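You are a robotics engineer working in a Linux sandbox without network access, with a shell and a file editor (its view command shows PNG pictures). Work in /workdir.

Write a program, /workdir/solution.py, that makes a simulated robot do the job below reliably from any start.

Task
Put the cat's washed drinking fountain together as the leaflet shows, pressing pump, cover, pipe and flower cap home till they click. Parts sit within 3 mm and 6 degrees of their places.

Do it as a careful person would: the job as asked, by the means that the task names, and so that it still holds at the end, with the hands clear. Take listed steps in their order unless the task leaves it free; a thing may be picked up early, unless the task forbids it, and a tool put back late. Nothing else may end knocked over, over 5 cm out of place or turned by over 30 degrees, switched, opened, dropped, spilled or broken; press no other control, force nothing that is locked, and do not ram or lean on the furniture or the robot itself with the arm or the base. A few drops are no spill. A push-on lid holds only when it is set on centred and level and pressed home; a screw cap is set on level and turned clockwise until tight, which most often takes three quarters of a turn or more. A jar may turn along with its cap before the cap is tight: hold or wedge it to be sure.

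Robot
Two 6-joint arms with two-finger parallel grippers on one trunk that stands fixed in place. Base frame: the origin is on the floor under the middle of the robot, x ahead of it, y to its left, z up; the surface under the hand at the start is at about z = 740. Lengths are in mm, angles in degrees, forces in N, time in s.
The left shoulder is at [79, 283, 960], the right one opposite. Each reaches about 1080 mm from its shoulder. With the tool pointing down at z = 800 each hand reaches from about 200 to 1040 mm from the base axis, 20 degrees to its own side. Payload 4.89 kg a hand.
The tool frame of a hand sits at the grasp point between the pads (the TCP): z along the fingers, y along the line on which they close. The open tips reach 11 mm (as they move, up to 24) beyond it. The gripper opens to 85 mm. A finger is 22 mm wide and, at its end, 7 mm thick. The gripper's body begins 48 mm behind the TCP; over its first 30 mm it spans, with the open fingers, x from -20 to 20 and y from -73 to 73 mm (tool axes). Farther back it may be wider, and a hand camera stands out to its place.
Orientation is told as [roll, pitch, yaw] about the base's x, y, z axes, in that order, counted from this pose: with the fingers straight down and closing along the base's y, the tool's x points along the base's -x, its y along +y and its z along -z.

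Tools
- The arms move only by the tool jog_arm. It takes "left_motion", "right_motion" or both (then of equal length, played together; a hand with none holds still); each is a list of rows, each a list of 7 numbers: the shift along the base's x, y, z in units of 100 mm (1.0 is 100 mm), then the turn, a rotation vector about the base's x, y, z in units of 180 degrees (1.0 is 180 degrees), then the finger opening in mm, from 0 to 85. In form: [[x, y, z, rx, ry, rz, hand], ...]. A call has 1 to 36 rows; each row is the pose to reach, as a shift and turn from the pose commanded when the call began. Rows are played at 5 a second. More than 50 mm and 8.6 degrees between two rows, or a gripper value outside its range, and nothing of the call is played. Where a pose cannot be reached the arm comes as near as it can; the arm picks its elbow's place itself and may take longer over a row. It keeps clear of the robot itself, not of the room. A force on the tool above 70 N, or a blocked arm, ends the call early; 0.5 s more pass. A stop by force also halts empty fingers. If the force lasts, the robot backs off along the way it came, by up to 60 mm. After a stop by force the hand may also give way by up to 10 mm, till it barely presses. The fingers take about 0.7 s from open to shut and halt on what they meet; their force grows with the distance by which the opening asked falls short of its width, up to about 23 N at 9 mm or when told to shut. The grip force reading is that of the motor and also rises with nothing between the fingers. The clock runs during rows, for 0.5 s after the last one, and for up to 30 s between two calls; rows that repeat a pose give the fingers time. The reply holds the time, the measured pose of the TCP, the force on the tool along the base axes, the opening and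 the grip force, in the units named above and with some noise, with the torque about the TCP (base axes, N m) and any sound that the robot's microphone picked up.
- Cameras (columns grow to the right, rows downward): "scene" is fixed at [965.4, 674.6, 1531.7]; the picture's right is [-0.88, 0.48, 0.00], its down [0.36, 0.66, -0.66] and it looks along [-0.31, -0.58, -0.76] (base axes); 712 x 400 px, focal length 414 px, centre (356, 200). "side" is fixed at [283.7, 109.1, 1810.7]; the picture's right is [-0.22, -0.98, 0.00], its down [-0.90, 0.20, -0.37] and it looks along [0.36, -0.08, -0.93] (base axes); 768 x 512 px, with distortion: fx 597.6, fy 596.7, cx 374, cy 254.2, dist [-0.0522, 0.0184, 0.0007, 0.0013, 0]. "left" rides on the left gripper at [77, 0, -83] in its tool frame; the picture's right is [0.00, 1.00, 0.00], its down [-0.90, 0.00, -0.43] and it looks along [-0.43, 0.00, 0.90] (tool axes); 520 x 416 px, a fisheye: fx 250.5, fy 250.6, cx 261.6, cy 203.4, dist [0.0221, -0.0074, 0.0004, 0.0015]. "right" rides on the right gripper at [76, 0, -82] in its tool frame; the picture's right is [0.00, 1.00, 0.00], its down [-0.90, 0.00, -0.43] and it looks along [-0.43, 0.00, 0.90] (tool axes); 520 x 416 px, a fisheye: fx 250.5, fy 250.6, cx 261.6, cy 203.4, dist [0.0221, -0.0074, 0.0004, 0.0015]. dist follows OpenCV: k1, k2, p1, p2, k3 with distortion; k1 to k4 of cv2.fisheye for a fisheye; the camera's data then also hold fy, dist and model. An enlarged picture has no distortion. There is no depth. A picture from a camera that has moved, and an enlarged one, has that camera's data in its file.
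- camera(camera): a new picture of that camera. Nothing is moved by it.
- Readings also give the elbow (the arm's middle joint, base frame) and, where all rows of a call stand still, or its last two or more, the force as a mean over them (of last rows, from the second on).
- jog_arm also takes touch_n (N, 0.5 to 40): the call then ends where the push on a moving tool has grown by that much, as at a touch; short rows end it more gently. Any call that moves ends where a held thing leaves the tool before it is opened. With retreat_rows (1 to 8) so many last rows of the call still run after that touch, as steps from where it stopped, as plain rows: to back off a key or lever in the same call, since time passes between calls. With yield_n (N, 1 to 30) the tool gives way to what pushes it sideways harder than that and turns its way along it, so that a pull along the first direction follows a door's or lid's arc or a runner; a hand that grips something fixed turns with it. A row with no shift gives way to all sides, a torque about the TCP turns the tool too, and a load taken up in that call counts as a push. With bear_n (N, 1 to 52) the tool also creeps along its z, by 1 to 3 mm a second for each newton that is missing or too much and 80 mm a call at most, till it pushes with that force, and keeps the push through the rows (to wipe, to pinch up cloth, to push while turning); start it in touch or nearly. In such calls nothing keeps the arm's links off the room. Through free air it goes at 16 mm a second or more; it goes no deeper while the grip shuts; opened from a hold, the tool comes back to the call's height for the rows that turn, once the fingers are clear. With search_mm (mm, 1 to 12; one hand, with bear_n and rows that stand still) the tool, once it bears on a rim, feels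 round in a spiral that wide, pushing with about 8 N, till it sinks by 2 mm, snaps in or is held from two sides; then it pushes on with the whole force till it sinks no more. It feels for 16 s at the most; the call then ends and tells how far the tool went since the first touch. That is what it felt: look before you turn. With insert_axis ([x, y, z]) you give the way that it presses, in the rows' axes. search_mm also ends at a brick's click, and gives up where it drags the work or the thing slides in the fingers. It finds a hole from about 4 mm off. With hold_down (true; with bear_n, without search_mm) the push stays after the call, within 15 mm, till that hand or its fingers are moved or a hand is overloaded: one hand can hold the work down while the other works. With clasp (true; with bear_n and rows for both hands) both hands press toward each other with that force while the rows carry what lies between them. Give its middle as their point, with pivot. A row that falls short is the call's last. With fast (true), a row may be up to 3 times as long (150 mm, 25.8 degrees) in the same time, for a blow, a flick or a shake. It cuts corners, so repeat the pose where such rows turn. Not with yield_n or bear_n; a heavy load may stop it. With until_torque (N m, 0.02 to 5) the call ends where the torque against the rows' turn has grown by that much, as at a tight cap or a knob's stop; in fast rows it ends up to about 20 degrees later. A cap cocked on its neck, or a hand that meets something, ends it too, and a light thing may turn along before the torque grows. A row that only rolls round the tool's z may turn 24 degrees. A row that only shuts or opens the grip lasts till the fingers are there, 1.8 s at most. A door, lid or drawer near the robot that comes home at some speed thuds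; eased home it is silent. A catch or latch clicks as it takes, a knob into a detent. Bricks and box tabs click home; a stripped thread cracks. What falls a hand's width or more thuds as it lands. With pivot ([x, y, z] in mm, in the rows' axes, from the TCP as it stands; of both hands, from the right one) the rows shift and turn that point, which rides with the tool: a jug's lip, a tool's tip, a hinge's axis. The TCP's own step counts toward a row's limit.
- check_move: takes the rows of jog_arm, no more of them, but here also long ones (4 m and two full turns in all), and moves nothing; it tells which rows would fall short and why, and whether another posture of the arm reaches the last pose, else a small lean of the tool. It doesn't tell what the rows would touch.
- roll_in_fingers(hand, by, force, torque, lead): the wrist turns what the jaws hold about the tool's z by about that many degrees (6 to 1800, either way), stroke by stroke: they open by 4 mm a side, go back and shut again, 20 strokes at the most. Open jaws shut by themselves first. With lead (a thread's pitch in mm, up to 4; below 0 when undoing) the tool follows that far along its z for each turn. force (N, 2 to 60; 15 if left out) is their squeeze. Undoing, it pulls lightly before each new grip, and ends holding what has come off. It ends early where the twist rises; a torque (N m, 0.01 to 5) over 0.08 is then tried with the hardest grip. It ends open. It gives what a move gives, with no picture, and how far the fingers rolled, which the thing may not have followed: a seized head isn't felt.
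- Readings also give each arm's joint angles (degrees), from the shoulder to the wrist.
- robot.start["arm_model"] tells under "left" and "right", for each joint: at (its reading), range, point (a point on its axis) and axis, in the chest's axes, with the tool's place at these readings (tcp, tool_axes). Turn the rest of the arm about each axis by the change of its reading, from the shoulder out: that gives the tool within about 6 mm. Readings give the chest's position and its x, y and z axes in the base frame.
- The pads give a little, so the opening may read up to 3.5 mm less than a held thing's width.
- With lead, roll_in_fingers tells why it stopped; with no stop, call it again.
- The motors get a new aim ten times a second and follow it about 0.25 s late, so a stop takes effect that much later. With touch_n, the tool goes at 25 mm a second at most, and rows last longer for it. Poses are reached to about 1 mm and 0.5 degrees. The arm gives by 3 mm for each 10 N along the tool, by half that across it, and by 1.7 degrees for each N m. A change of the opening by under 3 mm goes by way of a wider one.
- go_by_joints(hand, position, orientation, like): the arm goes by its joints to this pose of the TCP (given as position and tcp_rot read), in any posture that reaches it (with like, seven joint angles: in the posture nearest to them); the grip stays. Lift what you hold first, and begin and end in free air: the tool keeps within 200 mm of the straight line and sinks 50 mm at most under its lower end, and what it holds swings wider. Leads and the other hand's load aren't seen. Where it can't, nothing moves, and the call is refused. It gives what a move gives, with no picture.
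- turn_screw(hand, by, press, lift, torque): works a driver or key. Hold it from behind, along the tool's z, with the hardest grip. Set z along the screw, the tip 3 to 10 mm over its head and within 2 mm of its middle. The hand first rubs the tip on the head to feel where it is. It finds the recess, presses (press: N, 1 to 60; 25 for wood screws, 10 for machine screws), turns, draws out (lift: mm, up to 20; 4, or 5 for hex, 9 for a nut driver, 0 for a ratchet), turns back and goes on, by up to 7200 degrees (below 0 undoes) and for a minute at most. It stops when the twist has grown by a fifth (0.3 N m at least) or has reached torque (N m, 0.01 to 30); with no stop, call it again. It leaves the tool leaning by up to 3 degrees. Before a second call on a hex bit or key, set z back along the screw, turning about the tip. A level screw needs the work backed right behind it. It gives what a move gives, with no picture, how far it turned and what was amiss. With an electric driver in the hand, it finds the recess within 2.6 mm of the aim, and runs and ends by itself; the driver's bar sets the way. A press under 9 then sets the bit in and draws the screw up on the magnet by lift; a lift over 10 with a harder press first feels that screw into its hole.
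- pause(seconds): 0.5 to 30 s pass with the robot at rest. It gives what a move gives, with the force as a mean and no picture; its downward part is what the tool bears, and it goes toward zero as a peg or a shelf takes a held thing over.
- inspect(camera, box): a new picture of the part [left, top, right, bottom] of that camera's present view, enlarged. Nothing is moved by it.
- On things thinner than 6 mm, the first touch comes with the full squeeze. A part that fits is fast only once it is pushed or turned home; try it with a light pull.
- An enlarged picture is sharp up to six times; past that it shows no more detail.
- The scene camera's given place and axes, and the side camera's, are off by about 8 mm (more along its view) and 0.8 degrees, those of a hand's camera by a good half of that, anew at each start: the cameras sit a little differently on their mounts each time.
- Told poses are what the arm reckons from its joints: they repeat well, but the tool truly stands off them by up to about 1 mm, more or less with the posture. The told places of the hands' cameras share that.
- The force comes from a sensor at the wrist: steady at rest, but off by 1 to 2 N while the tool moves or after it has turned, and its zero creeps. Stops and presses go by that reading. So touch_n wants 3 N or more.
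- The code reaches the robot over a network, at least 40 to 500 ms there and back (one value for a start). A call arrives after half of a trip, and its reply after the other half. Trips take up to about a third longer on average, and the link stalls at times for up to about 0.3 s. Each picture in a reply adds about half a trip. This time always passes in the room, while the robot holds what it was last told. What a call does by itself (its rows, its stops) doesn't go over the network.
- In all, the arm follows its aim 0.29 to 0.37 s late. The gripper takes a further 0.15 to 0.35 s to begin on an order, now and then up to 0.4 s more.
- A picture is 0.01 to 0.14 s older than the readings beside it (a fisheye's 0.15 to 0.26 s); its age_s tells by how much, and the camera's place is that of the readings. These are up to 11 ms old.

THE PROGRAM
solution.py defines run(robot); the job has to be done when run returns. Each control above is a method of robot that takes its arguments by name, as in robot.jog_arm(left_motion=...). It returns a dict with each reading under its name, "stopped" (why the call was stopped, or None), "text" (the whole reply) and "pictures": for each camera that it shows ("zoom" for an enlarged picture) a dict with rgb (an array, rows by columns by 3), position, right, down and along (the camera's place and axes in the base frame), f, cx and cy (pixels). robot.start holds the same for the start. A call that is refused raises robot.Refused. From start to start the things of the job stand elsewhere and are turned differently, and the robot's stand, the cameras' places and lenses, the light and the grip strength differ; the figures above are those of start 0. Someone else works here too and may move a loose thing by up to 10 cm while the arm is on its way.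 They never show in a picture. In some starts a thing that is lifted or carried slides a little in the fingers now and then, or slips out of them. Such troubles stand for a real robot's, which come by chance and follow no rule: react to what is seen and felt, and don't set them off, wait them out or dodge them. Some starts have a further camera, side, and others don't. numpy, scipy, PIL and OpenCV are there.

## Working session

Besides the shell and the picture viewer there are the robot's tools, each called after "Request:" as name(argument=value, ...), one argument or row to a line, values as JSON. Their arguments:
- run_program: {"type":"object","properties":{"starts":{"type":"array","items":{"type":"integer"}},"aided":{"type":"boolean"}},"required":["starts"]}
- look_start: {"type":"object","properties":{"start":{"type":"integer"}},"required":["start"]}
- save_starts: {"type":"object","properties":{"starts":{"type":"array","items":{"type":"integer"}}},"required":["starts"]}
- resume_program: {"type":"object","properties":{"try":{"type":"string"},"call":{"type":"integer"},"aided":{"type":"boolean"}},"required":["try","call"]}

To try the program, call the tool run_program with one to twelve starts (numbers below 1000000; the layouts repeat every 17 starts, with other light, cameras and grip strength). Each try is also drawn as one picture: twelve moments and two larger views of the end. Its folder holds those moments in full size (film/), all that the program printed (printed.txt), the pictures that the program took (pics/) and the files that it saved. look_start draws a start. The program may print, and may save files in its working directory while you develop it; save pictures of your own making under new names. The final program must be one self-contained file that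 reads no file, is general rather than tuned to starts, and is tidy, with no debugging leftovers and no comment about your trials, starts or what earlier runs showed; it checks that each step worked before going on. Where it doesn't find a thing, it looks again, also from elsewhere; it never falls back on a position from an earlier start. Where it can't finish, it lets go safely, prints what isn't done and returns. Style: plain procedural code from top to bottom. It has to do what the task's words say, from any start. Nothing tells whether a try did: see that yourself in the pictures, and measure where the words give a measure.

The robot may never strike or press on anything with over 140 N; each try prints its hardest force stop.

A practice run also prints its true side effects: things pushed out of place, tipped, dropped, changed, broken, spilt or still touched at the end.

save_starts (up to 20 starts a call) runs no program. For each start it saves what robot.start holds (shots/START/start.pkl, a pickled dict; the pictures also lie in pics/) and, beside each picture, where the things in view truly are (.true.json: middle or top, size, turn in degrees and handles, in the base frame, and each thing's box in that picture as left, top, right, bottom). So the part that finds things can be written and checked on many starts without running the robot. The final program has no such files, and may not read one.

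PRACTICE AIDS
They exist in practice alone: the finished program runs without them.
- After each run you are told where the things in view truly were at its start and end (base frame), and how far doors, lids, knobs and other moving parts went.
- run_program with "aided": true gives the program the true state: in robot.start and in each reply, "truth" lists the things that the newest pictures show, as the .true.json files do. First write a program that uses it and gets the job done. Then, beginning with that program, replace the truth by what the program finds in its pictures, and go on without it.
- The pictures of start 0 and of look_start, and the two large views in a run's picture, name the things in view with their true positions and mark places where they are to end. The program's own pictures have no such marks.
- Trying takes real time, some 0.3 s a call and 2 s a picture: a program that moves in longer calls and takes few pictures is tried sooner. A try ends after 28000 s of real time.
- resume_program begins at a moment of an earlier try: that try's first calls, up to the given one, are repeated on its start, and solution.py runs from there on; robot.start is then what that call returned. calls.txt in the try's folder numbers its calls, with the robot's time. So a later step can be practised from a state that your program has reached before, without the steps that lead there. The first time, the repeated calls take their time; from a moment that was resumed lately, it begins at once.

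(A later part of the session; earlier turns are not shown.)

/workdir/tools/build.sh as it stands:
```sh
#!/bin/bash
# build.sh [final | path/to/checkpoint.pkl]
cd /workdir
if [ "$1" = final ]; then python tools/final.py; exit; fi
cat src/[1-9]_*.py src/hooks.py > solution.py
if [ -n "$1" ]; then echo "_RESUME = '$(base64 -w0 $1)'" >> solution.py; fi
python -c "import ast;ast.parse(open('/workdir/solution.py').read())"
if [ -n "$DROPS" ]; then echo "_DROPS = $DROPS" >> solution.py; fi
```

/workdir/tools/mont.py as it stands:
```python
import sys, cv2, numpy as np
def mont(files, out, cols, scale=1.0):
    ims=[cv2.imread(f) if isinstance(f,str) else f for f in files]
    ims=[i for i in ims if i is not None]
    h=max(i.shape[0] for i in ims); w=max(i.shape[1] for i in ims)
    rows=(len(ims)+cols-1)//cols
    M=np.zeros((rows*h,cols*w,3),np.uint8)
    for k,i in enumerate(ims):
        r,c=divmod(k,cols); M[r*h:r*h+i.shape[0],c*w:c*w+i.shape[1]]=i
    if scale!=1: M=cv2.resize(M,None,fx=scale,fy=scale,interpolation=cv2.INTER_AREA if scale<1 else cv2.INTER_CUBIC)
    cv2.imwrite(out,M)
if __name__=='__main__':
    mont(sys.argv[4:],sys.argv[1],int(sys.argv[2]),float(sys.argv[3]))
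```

```bash
cd /workdir; DROPS=0.45 tools/build.sh; tail -2 solution.py
```

```text
    print('sim', _STATE['t'], 'cpu', round(time.process_time() - t0), 'calls', _STATE['calls'])
_DROPS = 0.45
```

Request:
run_program(
  starts=[0,1,2,5,11,12,13,15,16],
  aided=true,
)

```text
start 0: the program ran to its end; ended at 1353 s after 483 calls; force stops 0; side effects: none; picture: runs/042_start0/film.png
truly, at the start (base frame, mm): pump impeller middle [651.0, 184.0, 765.0], turned 81.0 degrees; foam sleeve middle [440.0, -43.0, 767.0], turned -100.0 degrees; filter tray middle [858.0, 95.0, 761.0], turned 159.0 degrees; carbon filter pod middle [677.0, 252.0, 755.0], turned 39.0 degrees; carbon filter pod middle [839.0, 392.0, 747.0], turned -130.0 degrees; carbon filter pod middle [325.0, -157.0, 759.0], turned 143.0 degrees; fountain lid middle [541.0, -202.0, 765.0], turned -135.0 degrees; leaf collar middle [916.0, 287.0, 756.0], turned 65.0 degrees; petal ring middle [399.0, -277.0, 759.0], turned -99.0 degrees; pump motor middle [711.0, 162.0, 765.0], turned -83.0 degrees; pump cover middle [536.0, 102.0, 762.0], turned 146.0 degrees; riser pipe middle [398.0, -119.0, 794.0], turned -135.0 degrees; flower cap middle [618.0, 130.0, 760.0], turned 47.0 degrees; fountain bowl middle [684.0, -55.0, 788.0], turned -135.0 degrees; fountain parts board middle [647.0, -18.0, 754.0], turned -135.0 degrees
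truly, at the end (base frame, mm): pump impeller middle [651.0, 184.0, 765.0], turned 81.0 degrees; foam sleeve middle [440.0, -43.0, 767.0], turned -100.0 degrees; filter tray middle [858.0, 95.0, 761.0], turned 159.0 degrees; carbon filter pod middle [677.0, 252.0, 755.0], turned 39.0 degrees; carbon filter pod middle [839.0, 392.0, 747.0], turned -130.0 degrees; carbon filter pod middle [325.0, -157.0, 759.0], turned 143.0 degrees; fountain lid middle [541.0, -202.0, 765.0], turned -135.0 degrees; leaf collar middle [916.0, 287.0, 756.0], turned 65.0 degrees; petal ring middle [399.0, -277.0, 759.0], turned -99.0 degrees; pump motor middle [705.0, -32.0, 774.0], turned 20.0 degrees; pump cover middle [536.0, 102.0, 762.0], turned 146.0 degrees; riser pipe middle [398.0, -119.0, 794.0], turned -135.0 degrees; flower cap middle [618.0, 130.0, 760.0], turned 47.0 degrees
Setback: the left arm was stopped: the held thing left the tool
Setback: the motor wasn't found
Setback: the motor wasn't found
Setback: the motor wasn't found
Setback: the motor wasn't found
Setback: the motor wasn't found
Setback: the motor wasn't found
Setback: the motor wasn't found
Setback: the motor wasn't found
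Setback: the motor wasn't found
Setback: the motor wasn't found
Setback: the motor wasn't found
Setback: the motor wasn't found
Not done: put in the motor, put in the impeller, put in the cover, put in the sleeve, put in the pipe, put in the tray, put in the pod, put in the pod, put in the pod, put in the lid, put in the collar, put in the ring, put in the cap
sim 1352.9 cpu 547 calls 483

start 1: the program ran to its end; ended at 1293 s after 447 calls; force stops 0; side effects: none; picture: runs/042_start1/film.png
truly, at the start (base frame, mm): pump impeller middle [666.0, 35.0, 765.0], turned 16.0 degrees; foam sleeve middle [590.0, -3.0, 767.0], turned -16.0 degrees; filter tray middle [861.0, -19.0, 761.0], turned -135.0 degrees; carbon filter pod middle [1010.0, 163.0, 747.0], turned 126.0 degrees; carbon filter pod middle [910.0, 214.0, 758.0], turned -48.0 degrees; carbon filter pod middle [389.0, -205.0, 759.0], turned 43.0 degrees; fountain lid middle [590.0, -303.0, 765.0], turned -40.0 degrees; leaf collar middle [713.0, 129.0, 759.0], turned 78.0 degrees; petal ring middle [412.0, -376.0, 759.0], turned -114.0 degrees; pump motor middle [854.0, 282.0, 759.0], turned -20.0 degrees; pump cover middle [434.0, -137.0, 761.0], turned 67.0 degrees; riser pipe middle [433.0, -225.0, 794.0], turned -135.0 degrees; flower cap middle [769.0, 195.0, 754.0], turned 151.0 degrees; fountain bowl middle [719.0, -161.0, 788.0], turned -135.0 degrees; fountain parts board middle [682.0, -124.0, 754.0], turned -135.0 degrees; cat fountain leaflet middle [936.0, -294.0, 873.0], turned -136.0 degrees
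truly, at the end (base frame, mm): pump impeller middle [666.0, 35.0, 765.0], turned 16.0 degrees; foam sleeve middle [590.0, -3.0, 767.0], turned -16.0 degrees; filter tray middle [861.0, -19.0, 761.0], turned -135.0 degrees; carbon filter pod middle [1010.0, 163.0, 747.0], turned 126.0 degrees; carbon filter pod middle [910.0, 214.0, 758.0], turned -48.0 degrees; carbon filter pod middle [389.0, -205.0, 759.0], turned 43.0 degrees; fountain lid middle [590.0, -303.0, 765.0], turned -40.0 degrees; leaf collar middle [713.0, 129.0, 759.0], turned 78.0 degrees; petal ring middle [412.0, -376.0, 759.0], turned -114.0 degrees; pump motor middle [950.0, 338.0, 753.0], turned -63.0 degrees; pump cover middle [434.0, -137.0, 761.0], turned 67.0 degrees; riser pipe middle [433.0, -225.0, 794.0], turned -135.0 degrees; flower cap middle [769.0, 195.0, 754.0], turned 151.0 degrees
Setback: the motor isn't where it was
Setback: the motor wasn't found
Setback: the motor wasn't found
Setback: the motor wasn't found
Setback: the motor wasn't found
Setback: the motor wasn't found
Setback: the motor wasn't found
Setback: the motor wasn't found
Setback: the motor wasn't found
Setback: the motor wasn't found
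Setback: the motor wasn't found
Setback: the motor wasn't found
Not done: put in the motor, put in the impeller, put in the cover, put in the sleeve, put in the pipe, put in the tray, put in the pod, put in the pod, put in the pod, put in the lid, put in the collar, put in the ring, put in the cap
sim 1292.8 cpu 559 calls 447

start 2: the program ran to its end; ended at 1391 s after 962 calls; force stops 0; side effects: none; picture: runs/042_start2/film.png
truly, at the start (base frame, mm): pump impeller middle [853.0, 288.0, 753.0], turned 145.0 degrees; foam sleeve middle [463.0, -76.0, 767.0], turned 68.0 degrees; filter tray middle [825.0, 16.0, 761.0], turned -135.0 degrees; carbon filter pod middle [781.0, 212.0, 759.0], turned 139.0 degrees; carbon filter pod middle [987.0, 186.0, 747.0], turned -168.0 degrees; carbon filter pod middle [315.0, -224.0, 759.0], turned 71.0 degrees; fountain lid middle [541.0, -272.0, 765.0], turned -135.0 degrees; leaf collar middle [886.0, 215.0, 759.0], turned 137.0 degrees; petal ring middle [437.0, -399.0, 759.0], turned -164.0 degrees; pump motor middle [682.0, 136.0, 765.0], turned 50.0 degrees; pump cover middle [520.0, -23.0, 765.0], turned 117.0 degrees; riser pipe middle [398.0, -189.0, 794.0], turned -135.0 degrees; flower cap middle [565.0, 46.0, 760.0], turned -58.0 degrees; fountain bowl middle [684.0, -125.0, 788.0], turned -135.0 degrees; fountain parts board middle [647.0, -89.0, 754.0], turned -135.0 degrees
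truly, at the end (base frame, mm): pump impeller middle [684.0, -125.0, 779.0], turned 105.0 degrees; foam sleeve middle [684.0, -124.0, 777.0], turned 53.0 degrees; filter tray middle [685.0, -124.0, 813.0], turned -135.0 degrees; carbon filter pod middle [641.0, -136.0, 814.0], turned 140.0 degrees; carbon filter pod middle [697.0, -80.0, 814.0], turned 118.0 degrees; carbon filter pod middle [718.0, -156.0, 814.0], turned 146.0 degrees; fountain lid middle [685.0, -124.0, 831.0], turned -120.0 degrees; leaf collar middle [682.0, -117.0, 851.0], turned 106.0 degrees; petal ring middle [685.0, -125.0, 865.0], turned -135.0 degrees; pump motor middle [684.0, -125.0, 771.0], turned 35.0 degrees; pump cover middle [684.0, -125.0, 794.0], turned 106.0 degrees; riser pipe middle [684.0, -125.0, 838.0], turned -120.0 degrees; flower cap middle [684.0, -125.0, 881.0], turned -100.0 degrees
Setback: the left arm was stopped: the held thing left the tool
Setback: the left arm was stopped: the held thing left the tool
Setback: the right arm was stopped: the held thing left the tool
Setback: the left arm was stopped: the held thing left the tool
Setback: the left arm was stopped: the held thing left the tool
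Setback: the left arm was stopped: the held thing left the tool
Setback: the right arm was stopped: the held thing left the tool
Setback: there is no way to grip the ring
Setback: there is no way to grip the ring
Setback: there is no way to grip the ring
Setback: there is no way to grip the ring
Setback: there is no way to grip the ring
Setback: there is no way to grip the ring
Setback: there is no way to grip the ring
Setback: there is no way to grip the ring
Setback: there is no way to grip the ring
Setback: there is no way to grip the ring
Setback: there is no way to grip the ring
Setback: there is no way to grip the ring
Not done: press the cover home, put in the cap
sim 1391.2 cpu 230 calls 962

start 5: the program ran to its end; ended at 1165 s after 741 calls; force stops 0; side effects: none; picture: runs/042_start5/film.png
truly, at the start (base frame, mm): pump impeller middle [672.0, 105.0, 753.0], turned -154.0 degrees; foam sleeve middle [635.0, 18.0, 767.0], turned -52.0 degrees; filter tray middle [835.0, -12.0, 761.0], turned 53.0 degrees; carbon filter pod middle [904.0, 221.0, 758.0], turned -160.0 degrees; carbon filter pod middle [965.0, 78.0, 759.0], turned -53.0 degrees; carbon filter pod middle [344.0, -325.0, 759.0], turned -24.0 degrees; fountain lid middle [607.0, -332.0, 765.0], turned 132.0 degrees; leaf collar middle [1010.0, 174.0, 747.0], turned 93.0 degrees; petal ring middle [474.0, -430.0, 759.0], turned 51.0 degrees; pump motor middle [576.0, -64.0, 765.0], turned -112.0 degrees; pump cover middle [489.0, -66.0, 753.0], turned 66.0 degrees; riser pipe middle [433.0, -225.0, 794.0], turned -135.0 degrees; flower cap middle [527.0, -190.0, 760.0], turned -8.0 degrees; fountain bowl middle [719.0, -161.0, 788.0], turned -135.0 degrees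; cat fountain leaflet middle [895.0, -369.0, 873.0], turned -127.0 degrees; fountain parts board middle [682.0, -124.0, 754.0], turned -135.0 degrees
truly, at the end (base frame, mm): pump impeller middle [718.0, -161.0, 779.0], turned -154.0 degrees; foam sleeve middle [719.0, -162.0, 777.0], turned -52.0 degrees; filter tray middle [719.0, -160.0, 813.0], turned -15.0 degrees; carbon filter pod middle [676.0, -173.0, 814.0], turned 176.0 degrees; carbon filter pod middle [752.0, -193.0, 814.0], turned -110.0 degrees; carbon filter pod middle [732.0, -115.0, 814.0], turned -11.0 degrees; fountain lid middle [720.0, -161.0, 831.0], turned 150.0 degrees; leaf collar middle [717.0, -153.0, 851.0], turned 105.0 degrees; petal ring middle [719.0, -161.0, 865.0], turned 45.0 degrees; pump motor middle [719.0, -161.0, 771.0], turned -112.0 degrees; pump cover middle [719.0, -161.0, 794.0], turned 75.0 degrees; riser pipe middle [719.0, -161.0, 838.0], turned -120.0 degrees; flower cap middle [719.0, -161.0, 881.0], turned -38.0 degrees
Setback: the left arm was stopped: the held thing left the tool
Setback: the right arm was stopped: the held thing left the tool
Setback: the right arm was stopped: stopped in row 9 (right hand): the held thing left the tool; the commanded pose is now the measured one
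Setback: the right arm was stopped: the held thing left the tool
Setback: the cap wasn't found
The fountain is put together.
sim 1165.0 cpu 115 calls 741

start 11: the program ran to its end; ended at 1230 s after 791 calls; force stops 0; side effects: none; picture: runs/042_start11/film.png
truly, at the start (base frame, mm): pump impeller middle [724.0, 247.0, 765.0], turned 155.0 degrees; foam sleeve middle [472.0, -288.0, 767.0], turned -135.0 degrees; filter tray middle [920.0, 128.0, 761.0], turned 42.0 degrees; carbon filter pod middle [607.0, 181.0, 755.0], turned 38.0 degrees; carbon filter pod middle [796.0, 345.0, 759.0], turned 115.0 degrees; carbon filter pod middle [599.0, 44.0, 759.0], turned 139.0 degrees; fountain lid middle [576.0, -166.0, 765.0], turned -135.0 degrees; leaf collar middle [1017.0, 238.0, 759.0], turned 109.0 degrees; petal ring middle [399.0, -192.0, 759.0], turned -19.0 degrees; pump motor middle [840.0, 409.0, 761.0], turned 142.0 degrees; pump cover middle [539.0, 6.0, 765.0], turned 30.0 degrees; riser pipe middle [433.0, -83.0, 794.0], turned -135.0 degrees; flower cap middle [496.0, 78.0, 748.0], turned 156.0 degrees; fountain bowl middle [719.0, -19.0, 788.0], turned -135.0 degrees; fountain parts board middle [682.0, 18.0, 754.0], turned -135.0 degrees; cat fountain leaflet middle [940.0, -215.0, 873.0], turned -153.0 degrees
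truly, at the end (base frame, mm): pump impeller middle [719.0, -20.0, 779.0], turned 137.0 degrees; foam sleeve middle [719.0, -19.0, 777.0], turned -120.0 degrees; filter tray middle [719.0, -20.0, 813.0], turned -15.0 degrees; carbon filter pod middle [675.0, -31.0, 814.0], turned 46.0 degrees; carbon filter pod middle [731.0, 25.0, 814.0], turned 132.0 degrees; carbon filter pod middle [752.0, -53.0, 814.0], turned 139.0 degrees; fountain lid middle [720.0, -20.0, 831.0], turned -120.0 degrees; leaf collar middle [717.0, -12.0, 851.0], turned 105.0 degrees; petal ring middle [719.0, -20.0, 865.0], turned -15.0 degrees; pump motor middle [719.0, -19.0, 771.0], turned 111.0 degrees; pump cover middle [719.0, -19.0, 794.0], turned 30.0 degrees; riser pipe middle [719.0, -19.0, 838.0], turned -135.0 degrees; flower cap middle [719.0, -20.0, 881.0], turned 156.0 degrees
Setback: the left arm was stopped: the held thing left the tool
Setback: the left arm was stopped: the held thing left the tool
Setback: the right arm was stopped: the held thing left the tool
Setback: the left arm was stopped: the held thing left the tool
Setback: the left arm was stopped: the held thing left the tool
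Setback: the right arm was stopped: the held thing left the tool
Setback: the left arm was stopped: the held thing left the tool
The fountain is put together.
sim 1230.2 cpu 163 calls 791

start 12: the program ran to its end; ended at 1364 s after 573 calls; force stops 0; side effects: none; picture: runs/042_start12/film.png
truly, at the start (base frame, mm): pump impeller middle [590.0, -30.0, 753.0], turned 172.0 degrees; foam sleeve middle [459.0, -216.0, 767.0], turned 159.0 degrees; filter tray middle [861.0, -90.0, 761.0], turned -135.0 degrees; carbon filter pod middle [964.0, 136.0, 747.0], turned 46.0 degrees; carbon filter pod middle [745.0, 94.0, 758.0], turned 79.0 degrees; carbon filter pod middle [339.0, -368.0, 759.0], turned -121.0 degrees; fountain lid middle [576.0, -378.0, 765.0], turned -135.0 degrees; leaf collar middle [883.0, 115.0, 759.0], turned 51.0 degrees; petal ring middle [470.0, -468.0, 759.0], turned -43.0 degrees; pump motor middle [704.0, 35.0, 765.0], turned -12.0 degrees; pump cover middle [646.0, -86.0, 765.0], turned 91.0 degrees; riser pipe middle [433.0, -295.0, 794.0], turned -135.0 degrees; flower cap middle [589.0, -105.0, 760.0], turned 48.0 degrees; fountain bowl middle [719.0, -231.0, 788.0], turned -135.0 degrees; fountain parts board middle [682.0, -194.0, 754.0], turned -135.0 degrees; cat fountain leaflet middle [987.0, -369.0, 873.0], turned -151.0 degrees
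truly, at the end (base frame, mm): pump impeller middle [719.0, -231.0, 779.0], turned 148.0 degrees; foam sleeve middle [459.0, -216.0, 767.0], turned 159.0 degrees; filter tray middle [861.0, -90.0, 761.0], turned -135.0 degrees; carbon filter pod middle [964.0, 136.0, 747.0], turned 46.0 degrees; carbon filter pod middle [745.0, 95.0, 758.0], turned 79.0 degrees; carbon filter pod middle [339.0, -368.0, 759.0], turned -121.0 degrees; fountain lid middle [576.0, -378.0, 765.0], turned -135.0 degrees; leaf collar middle [883.0, 115.0, 759.0], turned 52.0 degrees; petal ring middle [470.0, -468.0, 759.0], turned -42.0 degrees; pump motor middle [719.0, -231.0, 771.0], turned -42.0 degrees; pump cover middle [728.0, -175.0, 772.0], turned -114.0 degrees; riser pipe middle [433.0, -295.0, 794.0], turned -135.0 degrees; flower cap middle [589.0, -105.0, 760.0], turned 48.0 degrees
Setback: the right arm was stopped: the held thing left the tool
Setback: the cover wasn't found
Setback: the cover wasn't found
Setback: the cover wasn't found
Setback: the cover wasn't found
Setback: the cover wasn't found
Setback: the cover wasn't found
Setback: the cover wasn't found
Setback: the cover wasn't found
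Setback: the cover wasn't found
Setback: the cover wasn't found
Setback: the cover wasn't found
Setback: the cover wasn't found
Not done: put in the cover, put in the sleeve, put in the pipe, put in the tray, put in the pod, put in the pod, put in the pod, put in the lid, put in the collar, put in the ring, put in the cap
sim 1364.4 cpu 471 calls 573

start 13: the program ran to its end; ended at 2230 s after 1003 calls; force stops 0; side effects: none; picture: runs/042_start13/film.png
truly, at the start (base frame, mm): pump impeller middle [596.0, -94.0, 765.0], turned -46.0 degrees; foam sleeve middle [479.0, -189.0, 767.0], turned -154.0 degrees; filter tray middle [849.0, -26.0, 761.0], turned 48.0 degrees; carbon filter pod middle [996.0, 51.0, 759.0], turned -146.0 degrees; carbon filter pod middle [709.0, 25.0, 759.0], turned 72.0 degrees; carbon filter pod middle [363.0, -256.0, 759.0], turned 5.0 degrees; fountain lid middle [576.0, -308.0, 765.0], turned -135.0 degrees; leaf collar middle [862.0, 279.0, 754.0], turned 97.0 degrees; petal ring middle [423.0, -401.0, 759.0], turned -177.0 degrees; pump motor middle [915.0, 133.0, 765.0], turned -29.0 degrees; pump cover middle [591.0, 30.0, 759.0], turned -159.0 degrees; riser pipe middle [433.0, -225.0, 794.0], turned -135.0 degrees; flower cap middle [652.0, 78.0, 754.0], turned -56.0 degrees; fountain bowl middle [719.0, -161.0, 788.0], turned -135.0 degrees; fountain parts board middle [682.0, -124.0, 754.0], turned -135.0 degrees; cat fountain leaflet middle [880.0, -390.0, 873.0], turned -125.0 degrees
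truly, at the end (base frame, mm): pump impeller middle [719.0, -161.0, 779.0], turned -15.0 degrees; foam sleeve middle [719.0, -161.0, 777.0], turned -154.0 degrees; filter tray middle [720.0, -161.0, 813.0], turned -15.0 degrees; carbon filter pod middle [732.0, -116.0, 814.0], turned 163.0 degrees; carbon filter pod middle [675.0, -173.0, 814.0], turned 57.0 degrees; carbon filter pod middle [753.0, -193.0, 814.0], turned -24.0 degrees; fountain lid middle [720.0, -161.0, 831.0], turned -120.0 degrees; leaf collar middle [717.0, -152.0, 851.0], turned 104.0 degrees; petal ring middle [710.0, -215.0, 845.0], turned -124.0 degrees; pump motor middle [719.0, -161.0, 771.0], turned -44.0 degrees; pump cover middle [719.0, -161.0, 794.0], turned -145.0 degrees; riser pipe middle [719.0, -161.0, 838.0], turned -135.0 degrees; flower cap middle [651.0, 78.0, 754.0], turned -55.0 degrees
Setback: the left arm was stopped: the held thing left the tool
Setback: the impeller wasn't found
Setback: the left arm was stopped: the held thing left the tool
Setback: the collar isn't in its place
Setback: the right arm was stopped: the held thing left the tool
Setback: the ring wasn't found
Setback: the ring wasn't found
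Setback: the ring wasn't found
Setback: the ring wasn't found
Setback: the ring wasn't found
Setback: the ring wasn't found
Setback: the ring wasn't found
Setback: the ring wasn't found
Setback: the ring wasn't found
Setback: the ring wasn't found
Not done: put in the ring, put in the cap
sim 2230.1 cpu 384 calls 1003

start 15: the program ran to its end; ended at 1365 s after 504 calls; force stops 0; side effects: none; picture: runs/042_start15/film.png
truly, at the start (base frame, mm): pump impeller middle [542.0, 85.0, 765.0], turned -172.0 degrees; foam sleeve middle [395.0, -76.0, 767.0], turned 27.0 degrees; filter tray middle [805.0, 39.0, 761.0], turned -143.0 degrees; carbon filter pod middle [845.0, 324.0, 747.0], turned -100.0 degrees; carbon filter pod middle [471.0, 52.0, 754.0], turned 131.0 degrees; carbon filter pod middle [250.0, -231.0, 759.0], turned 53.0 degrees; fountain lid middle [506.0, -237.0, 765.0], turned -135.0 degrees; leaf collar middle [781.0, 242.0, 759.0], turned 150.0 degrees; petal ring middle [400.0, -371.0, 759.0], turned 178.0 degrees; pump motor middle [694.0, 123.0, 765.0], turned -135.0 degrees; pump cover middle [501.0, -18.0, 765.0], turned -138.0 degrees; riser pipe middle [362.0, -154.0, 794.0], turned -135.0 degrees; flower cap middle [592.0, 66.0, 760.0], turned 26.0 degrees; fountain bowl middle [648.0, -90.0, 788.0], turned -135.0 degrees; fountain parts board middle [612.0, -53.0, 754.0], turned -135.0 degrees; cat fountain leaflet middle [885.0, -184.0, 873.0], turned -135.0 degrees
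truly, at the end (base frame, mm): pump impeller middle [542.0, 85.0, 765.0], turned -172.0 degrees; foam sleeve middle [395.0, -76.0, 767.0], turned 27.0 degrees; filter tray middle [805.0, 39.0, 761.0], turned -143.0 degrees; carbon filter pod middle [845.0, 324.0, 747.0], turned -100.0 degrees; carbon filter pod middle [471.0, 52.0, 754.0], turned 131.0 degrees; carbon filter pod middle [250.0, -231.0, 759.0], turned 53.0 degrees; fountain lid middle [506.0, -237.0, 765.0], turned -135.0 degrees; leaf collar middle [781.0, 242.0, 759.0], turned 150.0 degrees; petal ring middle [400.0, -371.0, 759.0], turned 178.0 degrees; pump motor middle [658.0, -55.0, 773.0], turned 61.0 degrees; pump cover middle [501.0, -18.0, 765.0], turned -138.0 degrees; riser pipe middle [362.0, -154.0, 794.0], turned -135.0 degrees; flower cap middle [592.0, 66.0, 760.0], turned 26.0 degrees
Setback: the right arm fell short of its pose
Setback: the right arm was stopped: the held thing left the tool
Setback: the left arm was stopped: stopped in row 11 (left hand): the held thing left the tool; the commanded pose is now the measured one
Setback: the motor wasn't found
Setback: the motor wasn't found
Setback: the motor wasn't found
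Setback: the motor wasn't found
Setback: the motor wasn't found
Setback: the motor wasn't found
Setback: the motor wasn't found
Setback: the motor wasn't found
Setback: the motor wasn't found
Setback: the motor wasn't found
Not done: put in the motor, put in the impeller, put in the cover, put in the sleeve, put in the pipe, put in the tray, put in the pod, put in the pod, put in the pod, put in the lid, put in the collar, put in the ring, put in the cap
sim 1364.5 cpu 615 calls 504

start 16: the program ran to its end; ended at 1361 s after 500 calls; force stops 0; side effects: fountain pump on the floor; picture: runs/042_start16/film.png
truly, at the start (base frame, mm): pump impeller middle [471.0, -106.0, 753.0], turned 155.0 degrees; foam sleeve middle [576.0, -101.0, 767.0], turned 106.0 degrees; filter tray middle [942.0, -28.0, 761.0], turned -45.0 degrees; carbon filter pod middle [1006.0, 131.0, 755.0], turned 129.0 degrees; carbon filter pod middle [816.0, 28.0, 759.0], turned 5.0 degrees; carbon filter pod middle [348.0, -280.0, 759.0], turned -169.0 degrees; fountain lid middle [576.0, -308.0, 765.0], turned -135.0 degrees; leaf collar middle [953.0, 215.0, 751.0], turned 96.0 degrees; petal ring middle [428.0, -367.0, 759.0], turned -135.0 degrees; pump motor middle [749.0, 181.0, 760.0], turned 173.0 degrees; pump cover middle [684.0, 13.0, 765.0], turned -144.0 degrees; riser pipe middle [433.0, -225.0, 794.0], turned -135.0 degrees; flower cap middle [628.0, -13.0, 760.0], turned -39.0 degrees; cat fountain leaflet middle [849.0, -379.0, 873.0], turned -127.0 degrees; fountain bowl middle [719.0, -161.0, 788.0], turned -135.0 degrees; fountain parts board middle [682.0, -124.0, 754.0], turned -135.0 degrees
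truly, at the end (base frame, mm): pump impeller middle [471.0, -106.0, 753.0], turned 155.0 degrees; foam sleeve middle [576.0, -101.0, 767.0], turned 106.0 degrees; filter tray middle [942.0, -28.0, 761.0], turned -45.0 degrees; carbon filter pod middle [1006.0, 131.0, 755.0], turned 129.0 degrees; carbon filter pod middle [816.0, 28.0, 759.0], turned 5.0 degrees; carbon filter pod middle [348.0, -280.0, 759.0], turned -169.0 degrees; fountain lid middle [576.0, -308.0, 765.0], turned -135.0 degrees; leaf collar middle [953.0, 215.0, 751.0], turned 96.0 degrees; petal ring middle [428.0, -367.0, 759.0], turned -135.0 degrees; pump motor middle [1027.0, 789.0, 20.0], turned 24.0 degrees; pump cover middle [684.0, 13.0, 765.0], turned -144.0 degrees; riser pipe middle [433.0, -225.0, 794.0], turned -135.0 degrees; flower cap middle [628.0, -13.0, 760.0], turned -39.0 degrees
Setback: the left arm was stopped: the held thing left the tool
Setback: the motor wasn't found
Setback: the motor wasn't found
Setback: the motor wasn't found
Setback: the motor wasn't found
Setback: the motor wasn't found
Setback: the motor wasn't found
Setback: the motor wasn't found
Setback: the motor wasn't found
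Setback: the motor wasn't found
Setback: the motor wasn't found
Setback: the motor wasn't found
Setback: the motor wasn't found
Not done: put in the motor, put in the impeller, put in the cover, put in the sleeve, put in the pipe, put in the tray, put in the pod, put in the pod, put in the pod, put in the lid, put in the collar, put in the ring, put in the cap
sim 1360.9 cpu 523 calls 500
```

```bash
cd /workdir
cd runs; for s in 0 1 2 5 11 12 13 15 16; do echo "== $s"; grep -A12 "DROP\|in row.*left the tool.*heard\|isn't where\|fell short" 042_start$s/log.txt | grep "DROP\|truth\|isn't where\|fell short\|in row.*heard" | grep -v "truth fountain bowl" | cut -c1-135 | head -16; done
```

```text
== 0
[52 118s] DROP motor carry [731. -55. 849.] None
[52 124s]   truth carbon filter pod [677.0, 252.0, 755.0] [739.0, 770.0] tilt 20 yaw 39.0 bowl [684.0, -55.0, 788.0]
[52 124s]   truth leaf collar [916.0, 287.0, 756.0] [737.0, 775.0] tilt 18 yaw 65.0 bowl [684.0, -55.0, 788.0]
[52 124s]   truth pump motor [705.0, -32.0, 774.0] [756.0, 792.0] tilt 169 yaw 20.0 bowl [684.0, -55.0, 788.0]
[52 124s]   truth pump cover [536.0, 102.0, 762.0] [739.0, 786.0] tilt 35 yaw 146.0 bowl [684.0, -55.0, 788.0]
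== 1
[40 98s] SETBACK the motor isn't where it was
[40 98s]   truth carbon filter pod [910.0, 214.0, 758.0] [739.0, 777.0] tilt 31 yaw -48.0 bowl []
[40 98s]   truth pump motor [950.0, 338.0, 753.0] [740.0, 766.0] tilt 180 yaw -63.0 bowl []
[40 98s]   truth pump cover [434.0, -137.0, 761.0] [737.0, 785.0] tilt 28 yaw 67.0 bowl []
[40 98s]   truth flower cap [769.0, 195.0, 754.0] [738.0, 770.0] tilt 41 yaw 151.0 bowl []
== 2
[80 139s] DROP impeller carry [811. 169. 793.] None
[80 143s]   truth pump impeller [829.0, 219.0, 765.0] [752.0, 778.0] tilt 0 yaw 133.0 bowl [684.0, -125.0, 788.0]
[151 251s] DROP cover carry [579. -58. 839.] None
[151 256s]   truth pump cover [520.0, -21.0, 765.0] [752.0, 779.0] tilt 0 yaw 122.0 bowl [684.0, -125.0, 788.0]
[255 406s] DROP pipe carry [ 579. -151.  838.] None
[255 410s]   truth riser pipe [488.0, -171.0, 794.0] [752.0, 836.0] tilt 0 yaw -135.0 bowl [684.0, -125.0, 788.0]
[474 723s] DROP pod lift [988. 187. 794.] None
[474 727s]   truth carbon filter pod [640.0, -137.0, 814.0] [807.0, 822.0] tilt 0 yaw 140.0 bowl [684.0, -125.0, 788.0]
[474 727s]   truth carbon filter pod [985.0, 178.0, 747.0] [740.0, 755.0] tilt 0 yaw -166.0 bowl [684.0, -125.0, 788.0]
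[474 727s]   truth carbon filter pod [717.0, -157.0, 814.0] [807.0, 822.0] tilt 0 yaw 146.0 bowl [684.0, -125.0, 788.0]
[538 819s] DROP lid carry [ 612. -213.  896.] None
[538 823s]   truth fountain lid [551.0, -263.0, 765.0] [752.0, 778.0] tilt 0 yaw -134.0 bowl [684.0, -125.0, 788.0]
[623 940s] DROP collar carry [746. -80. 892.] None
[623 946s]   truth leaf collar [778.0, 1.0, 759.0] [752.0, 766.0] tilt 0 yaw 117.0 bowl [684.0, -125.0, 788.0]
[725 1079s] DROP cap line [ 685. -125.  886.] None
[725 1083s]   truth pump cover [684.0, -125.0, 794.0] [780.0, 809.0] tilt 2 yaw 107.0 bowl [684.0, -125.0, 788.0]
== 5
[119 201s] DROP cover carry [ 646. -141.  838.] None
[119 207s]   truth carbon filter pod [904.0, 221.0, 758.0] [736.0, 779.0] tilt 30 yaw -160.0 bowl [719.0, -161.0, 788.0]
[119 207s]   truth pump cover [569.0, -105.0, 765.0] [752.0, 779.0] tilt 0 yaw 74.0 bowl [719.0, -161.0, 788.0]
[182 308s] DROP sleeve lift [634.  18. 795.] None
[182 312s]   truth foam sleeve [635.0, 19.0, 767.0] [752.0, 782.0] tilt 0 yaw -52.0 bowl [719.0, -161.0, 788.0]
[182 312s]   truth carbon filter pod [904.0, 221.0, 757.0] [736.0, 779.0] tilt 30 yaw -160.0 bowl [719.0, -161.0, 788.0]
[636 1006s] DROP cap carry [ 723. -172.  895.] None
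[636 1012s]   truth flower cap [659.0, -179.0, 834.0] [826.0, 841.0] tilt 0 yaw -8.0 bowl [719.0, -161.0, 788.0]
[660 1046s]   truth flower cap [659.0, -179.0, 834.0] [826.0, 841.0] tilt 0 yaw -8.0 bowl [719.0, -161.0, 788.0]
== 11
[94 178s] DROP impeller lift [724. 247. 795.] None
[94 182s]   truth pump impeller [725.0, 247.0, 765.0] [752.0, 778.0] tilt 0 yaw 164.0 bowl [719.0, -19.0, 788.0]
[94 182s]   truth carbon filter pod [607.0, 181.0, 755.0] [739.0, 771.0] tilt 21 yaw 37.0 bowl [719.0, -19.0, 788.0]
[195 332s] DROP sleeve carry [ 502. -257.  795.] None
[195 337s]   truth foam sleeve [471.0, -288.0, 767.0] [752.0, 782.0] tilt 0 yaw -134.0 bowl [719.0, -19.0, 788.0]
[195 337s]   truth carbon filter pod [606.0, 181.0, 755.0] [739.0, 771.0] tilt 20 yaw 37.0 bowl [719.0, -19.0, 788.0]
[269 452s] DROP pipe carry [694. -20. 839.] None
[269 458s]   truth carbon filter pod [606.0, 181.0, 755.0] [739.0, 771.0] tilt 20 yaw 37.0 bowl [719.0, -19.0, 788.0]
[269 458s]   truth riser pipe [610.0, -40.0, 794.0] [752.0, 836.0] tilt 0 yaw -135.0 bowl [719.0, -19.0, 788.0]
[423 679s] DROP pod carry [752. -64. 895.] None
[423 686s]   truth carbon filter pod [606.0, 181.0, 755.0] [739.0, 771.0] tilt 20 yaw 37.0 bowl [719.0, -19.0, 788.0]
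[423 686s]   truth carbon filter pod [761.0, 13.0, 818.0] [805.0, 832.0] tilt 11 yaw 117.0 bowl [719.0, -19.0, 788.0]
[423 686s]   truth carbon filter pod [599.0, 44.0, 759.0] [752.0, 767.0] tilt 0 yaw 139.0 bowl [719.0, -19.0, 788.0]
[488 798s] DROP pod lift [608. 179. 803.] None
[488 802s]   truth carbon filter pod [603.0, 204.0, 747.0] [740.0, 755.0] tilt 0 yaw 14.0 bowl [719.0, -19.0, 788.0]
[488 802s]   truth carbon filter pod [761.0, 13.0, 818.0] [805.0, 832.0] tilt 11 yaw 117.0 bowl [719.0, -19.0, 788.0]
== 12
[122 208s] DROP cover carry [ 737. -221.  850.] None
[122 214s]   truth carbon filter pod [745.0, 95.0, 758.0] [735.0, 780.0] tilt 31 yaw 79.0 bowl [719.0, -231.0, 788.0]
[122 214s]   truth pump cover [728.0, -175.0, 772.0] [746.0, 798.0] tilt 142 yaw -114.0 bowl [719.0, -231.0, 788.0]
== 13
[80 170s] DROP impeller carry [ 738. -161.  850.] None
[80 176s]   truth pump impeller [682.0, -134.0, 771.0] [758.0, 784.0] tilt 0 yaw -29.0 bowl [719.0, -161.0, 788.0]
[80 176s]   truth leaf collar [862.0, 279.0, 754.0] [730.0, 778.0] tilt 22 yaw 97.0 bowl [719.0, -161.0, 788.0]
[80 176s]   truth pump cover [591.0, 30.0, 759.0] [738.0, 781.0] tilt 20 yaw -159.0 bowl [719.0, -161.0, 788.0]
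[80 176s]   truth flower cap [652.0, 77.0, 754.0] [739.0, 770.0] tilt 41 yaw -56.0 bowl [719.0, -161.0, 788.0]
[449 871s] DROP pod carry [892. -26. 795.] None
[449 877s]   truth carbon filter pod [976.0, 37.0, 759.0] [752.0, 767.0] tilt 0 yaw -151.0 bowl [719.0, -161.0, 788.0]
[449 877s]   truth carbon filter pod [675.0, -173.0, 814.0] [807.0, 822.0] tilt 0 yaw 57.0 bowl [719.0, -161.0, 788.0]
[449 877s]   truth carbon filter pod [753.0, -193.0, 814.0] [807.0, 822.0] tilt 0 yaw -24.0 bowl [719.0, -161.0, 788.0]
[449 877s]   truth leaf collar [862.0, 279.0, 754.0] [730.0, 777.0] tilt 21 yaw 97.0 bowl [719.0, -161.0, 788.0]
[449 877s]   truth flower cap [651.0, 78.0, 754.0] [739.0, 770.0] tilt 40 yaw -55.0 bowl [719.0, -161.0, 788.0]
[637 1217s] DROP ring carry [ 751. -161.  893.] None
[637 1225s]   truth petal ring [710.0, -215.0, 845.0] [823.0, 866.0] tilt 20 yaw -124.0 bowl [719.0, -161.0, 788.0]
[637 1225s]   truth flower cap [651.0, 78.0, 754.0] [739.0, 770.0] tilt 40 yaw -55.0 bowl [719.0, -161.0, 788.0]
== 15
[48 124s] SETBACK the right arm fell short of its pose
[48 124s]   truth carbon filter pod [471.0, 52.0, 754.0] [739.0, 768.0] tilt 18 yaw 131.0 bowl []
[48 124s]   truth pump motor [694.0, 123.0, 765.0] [752.0, 778.0] tilt 0 yaw -135.0 bowl []
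[98 248s] DROP motor carry [692.  29. 839.] None
[98 253s]   truth carbon filter pod [471.0, 52.0, 754.0] [739.0, 768.0] tilt 18 yaw 131.0 bowl [648.0, -90.0, 788.0]
[98 253s]   truth pump motor [694.0, 104.0, 765.0] [752.0, 778.0] tilt 0 yaw -136.0 bowl [648.0, -90.0, 788.0]
== 16
[46 95s] DROP motor lift [753. 177. 803.] thud
[46 100s]   truth carbon filter pod [1006.0, 131.0, 755.0] [739.0, 771.0] tilt 21 yaw 129.0 bowl [719.0, -161.0, 788.0]
[46 100s]   truth leaf collar [953.0, 215.0, 751.0] [734.0, 769.0] tilt 13 yaw 96.0 bowl [719.0, -161.0, 788.0]
[46 100s]   truth pump motor [1027.0, 789.0, 20.0] [-2.0, 42.0] tilt 91 yaw 24.0 bowl [719.0, -161.0, 788.0]
```

```bash
cd /workdir/runs; grep -v truth 042_start1/log.txt | sed -n '10,60p' | cut -c1-200; ls 042_start1 | grep "loose\|hunt" | head; python ../tools/mont.py /workdir/v/a.png 4 0.6 042_start1/s020_loose.jpg $(ls 042_start1/*hunt.jpg | head -3) $(ls 042_start0/*hunt.jpg | head -2)  $(ls 042_start12/*hunt.jpg | head -2) $(ls 042_start13/*hunt.jpg | tail -8 | head -2) $(ls 042_start15/*hunt.jpg | head -2)
```

```text
[18 41s] calibrated right [ 0.06  0.62 -1.11] [ 0.74 -0.38 -0.04] [ 719.86 -160.21  752.72] 0.57
[20 46s] board 0.53579116 [ 683.86 -120.21  752.72] -134.75
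[36 61s] found tray 0.8 [860. -18. 763.] 0
[36 61s] found lid 0.65 [ 589. -302.  767.] 0
[36 61s] found ring 0.88 [ 413. -375.  760.] 0
[36 61s] found collar 0.87 [712. 122. 759.] 0
[36 61s] found cap 0.82 [769. 195. 755.] 41
[36 61s] found pod 0.76 [911. 214. 758.] 31
[36 61s] found pipe 0.71 [ 433. -225.  795.] 0
[36 61s] found pod 0.7 [1011.  163.  748.] 0
[36 61s] found motor 0.68 [855. 283. 758.] 22
[36 61s] found pod 0.63 [ 389. -206.  761.] 1
[36 61s] found sleeve 0.59 [590.  -3. 767.] 0
[36 61s] found impeller 0.55 [667.  36. 765.] 1
[36 61s] found cover 0.51 [ 434. -137.  761.] 28
[36 61s] checkpoint survey
[36 61s] plan motor left 21.8 lean 22 pitch 0 53.9
[38 95s] loose motor 0.86 [853.25 277.17 747.64] 22.1
[40 98s] loose motor 0.08 [872.08 272.97 752.1 ] 0.0
[40 98s] SETBACK the motor isn't where it was
[40 98s] checkpoint setback
[59 121s] found tray 0.81 [860. -19. 763.] 0
[59 121s] found lid 0.72 [ 591. -302.  767.] 0
[59 121s] found ring 0.88 [ 412. -376.  760.] 0
[59 121s] found collar 0.86 [712. 122. 759.] 1
[59 121s] found cap 0.83 [769. 195. 754.] 41
[59 121s] found pod 0.77 [910. 215. 758.] 31
[59 121s] found pipe 0.73 [ 433. -225.  795.] 0
[59 121s] found pod 0.72 [1011.  164.  748.] 0
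[59 121s] found impeller 0.67 [666.  36. 765.] 1
[59 121s] found pod 0.63 [ 388. -206.  761.] 0
[59 121s] found sleeve 0.58 [590.  -3. 768.] 0
[59 121s] found cover 0.54 [ 434. -137.  761.] 28
[59 121s] checkpoint survey
[59 121s] cand motor 78 [(0.61, 950.0, 339.0, 755.0, 96), (0.5, 447.0, -476.0, 793.0, 97), (0.5, 984.0, 154.0, 802.0, 106), (0.49, 985.0, 154.0, 802.0, 106), (0.48, 304.0, -315.0, 723.0, 96), (0.47, 9
[64 164s] cand motor 2 [(0.34, 951.0, 337.0, 752.0, 126), (0.33, 951.0, 340.0, 752.0, 126), (0.23, 951.0, 335.0, 760.0, 115), (0.22, 951.0, 340.0, 759.0, 109), (0.22, 948.0, 341.0, 759.0, 59), (0.21, 
[64 164s] hunt motor [950. 339. 755.] 0.17 [951.7  339.62 756.81] 115
[69 180s] cand motor 2 [(0.32, 420.0, -461.0, 733.0, 79), (0.29, 423.0, -475.0, 753.0, 101), (0.23, 469.0, -485.0, 755.0, 80), (0.21, 451.0, -464.0, 769.0, 99), (0.21, 434.0, -446.0, 739.0, 71), (0.21
[69 180s] hunt motor [ 447. -476.  793.] 0.13 [ 462.58 -486.62  762.43] 106
[74 195s] cand motor 2 [(0.33, 992.0, 151.0, 795.0, 22), (0.28, 994.0, 152.0, 788.0, 4), (0.28, 997.0, 154.0, 780.0, 5), (0.24, 997.0, 153.0, 793.0, 24), (0.2, 1002.0, 156.0, 778.0, 37), (0.2, 963.0, 
[74 195s] hunt motor [984. 154. 802.] 0.12 [1003.35  152.17  770.42] 66
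[79 211s] cand motor 2 [(0.47, 301.0, -326.0, 767.0, 71), (0.38, 303.0, -326.0, 762.0, 109), (0.3, 307.0, -330.0, 757.0, 104), (0.28, 318.0, -297.0, 756.0, 99), (0.25, 319.0, -298.0, 754.0, 82), (0.24
[79 211s] hunt motor [ 304. -315.  723.] 0.14 [ 306.99 -330.36  760.15] 105
[79 211s] SETBACK the motor wasn't found
[79 211s] checkpoint setback
[98 235s] found tray 0.82 [861. -18. 763.] 0
[98 235s] found lid 0.7 [ 590. -303.  767.] 0
[98 235s] found collar 0.89 [712. 122. 760.] 0
[98 235s] found ring 0.87 [ 413. -376.  760.] 0
[98 235s] found cap 0.83 [769. 195. 755.] 41
[98 235s] found pod 0.75 [1011.  163.  748.] 1
s020_loose.jpg
s021_loose.jpg
s034_hunt.jpg
s035_hunt.jpg
s036_hunt.jpg
s037_hunt.jpg
s038_hunt.jpg
s039_hunt.jpg
s040_hunt.jpg
s041_hunt.jpg
```

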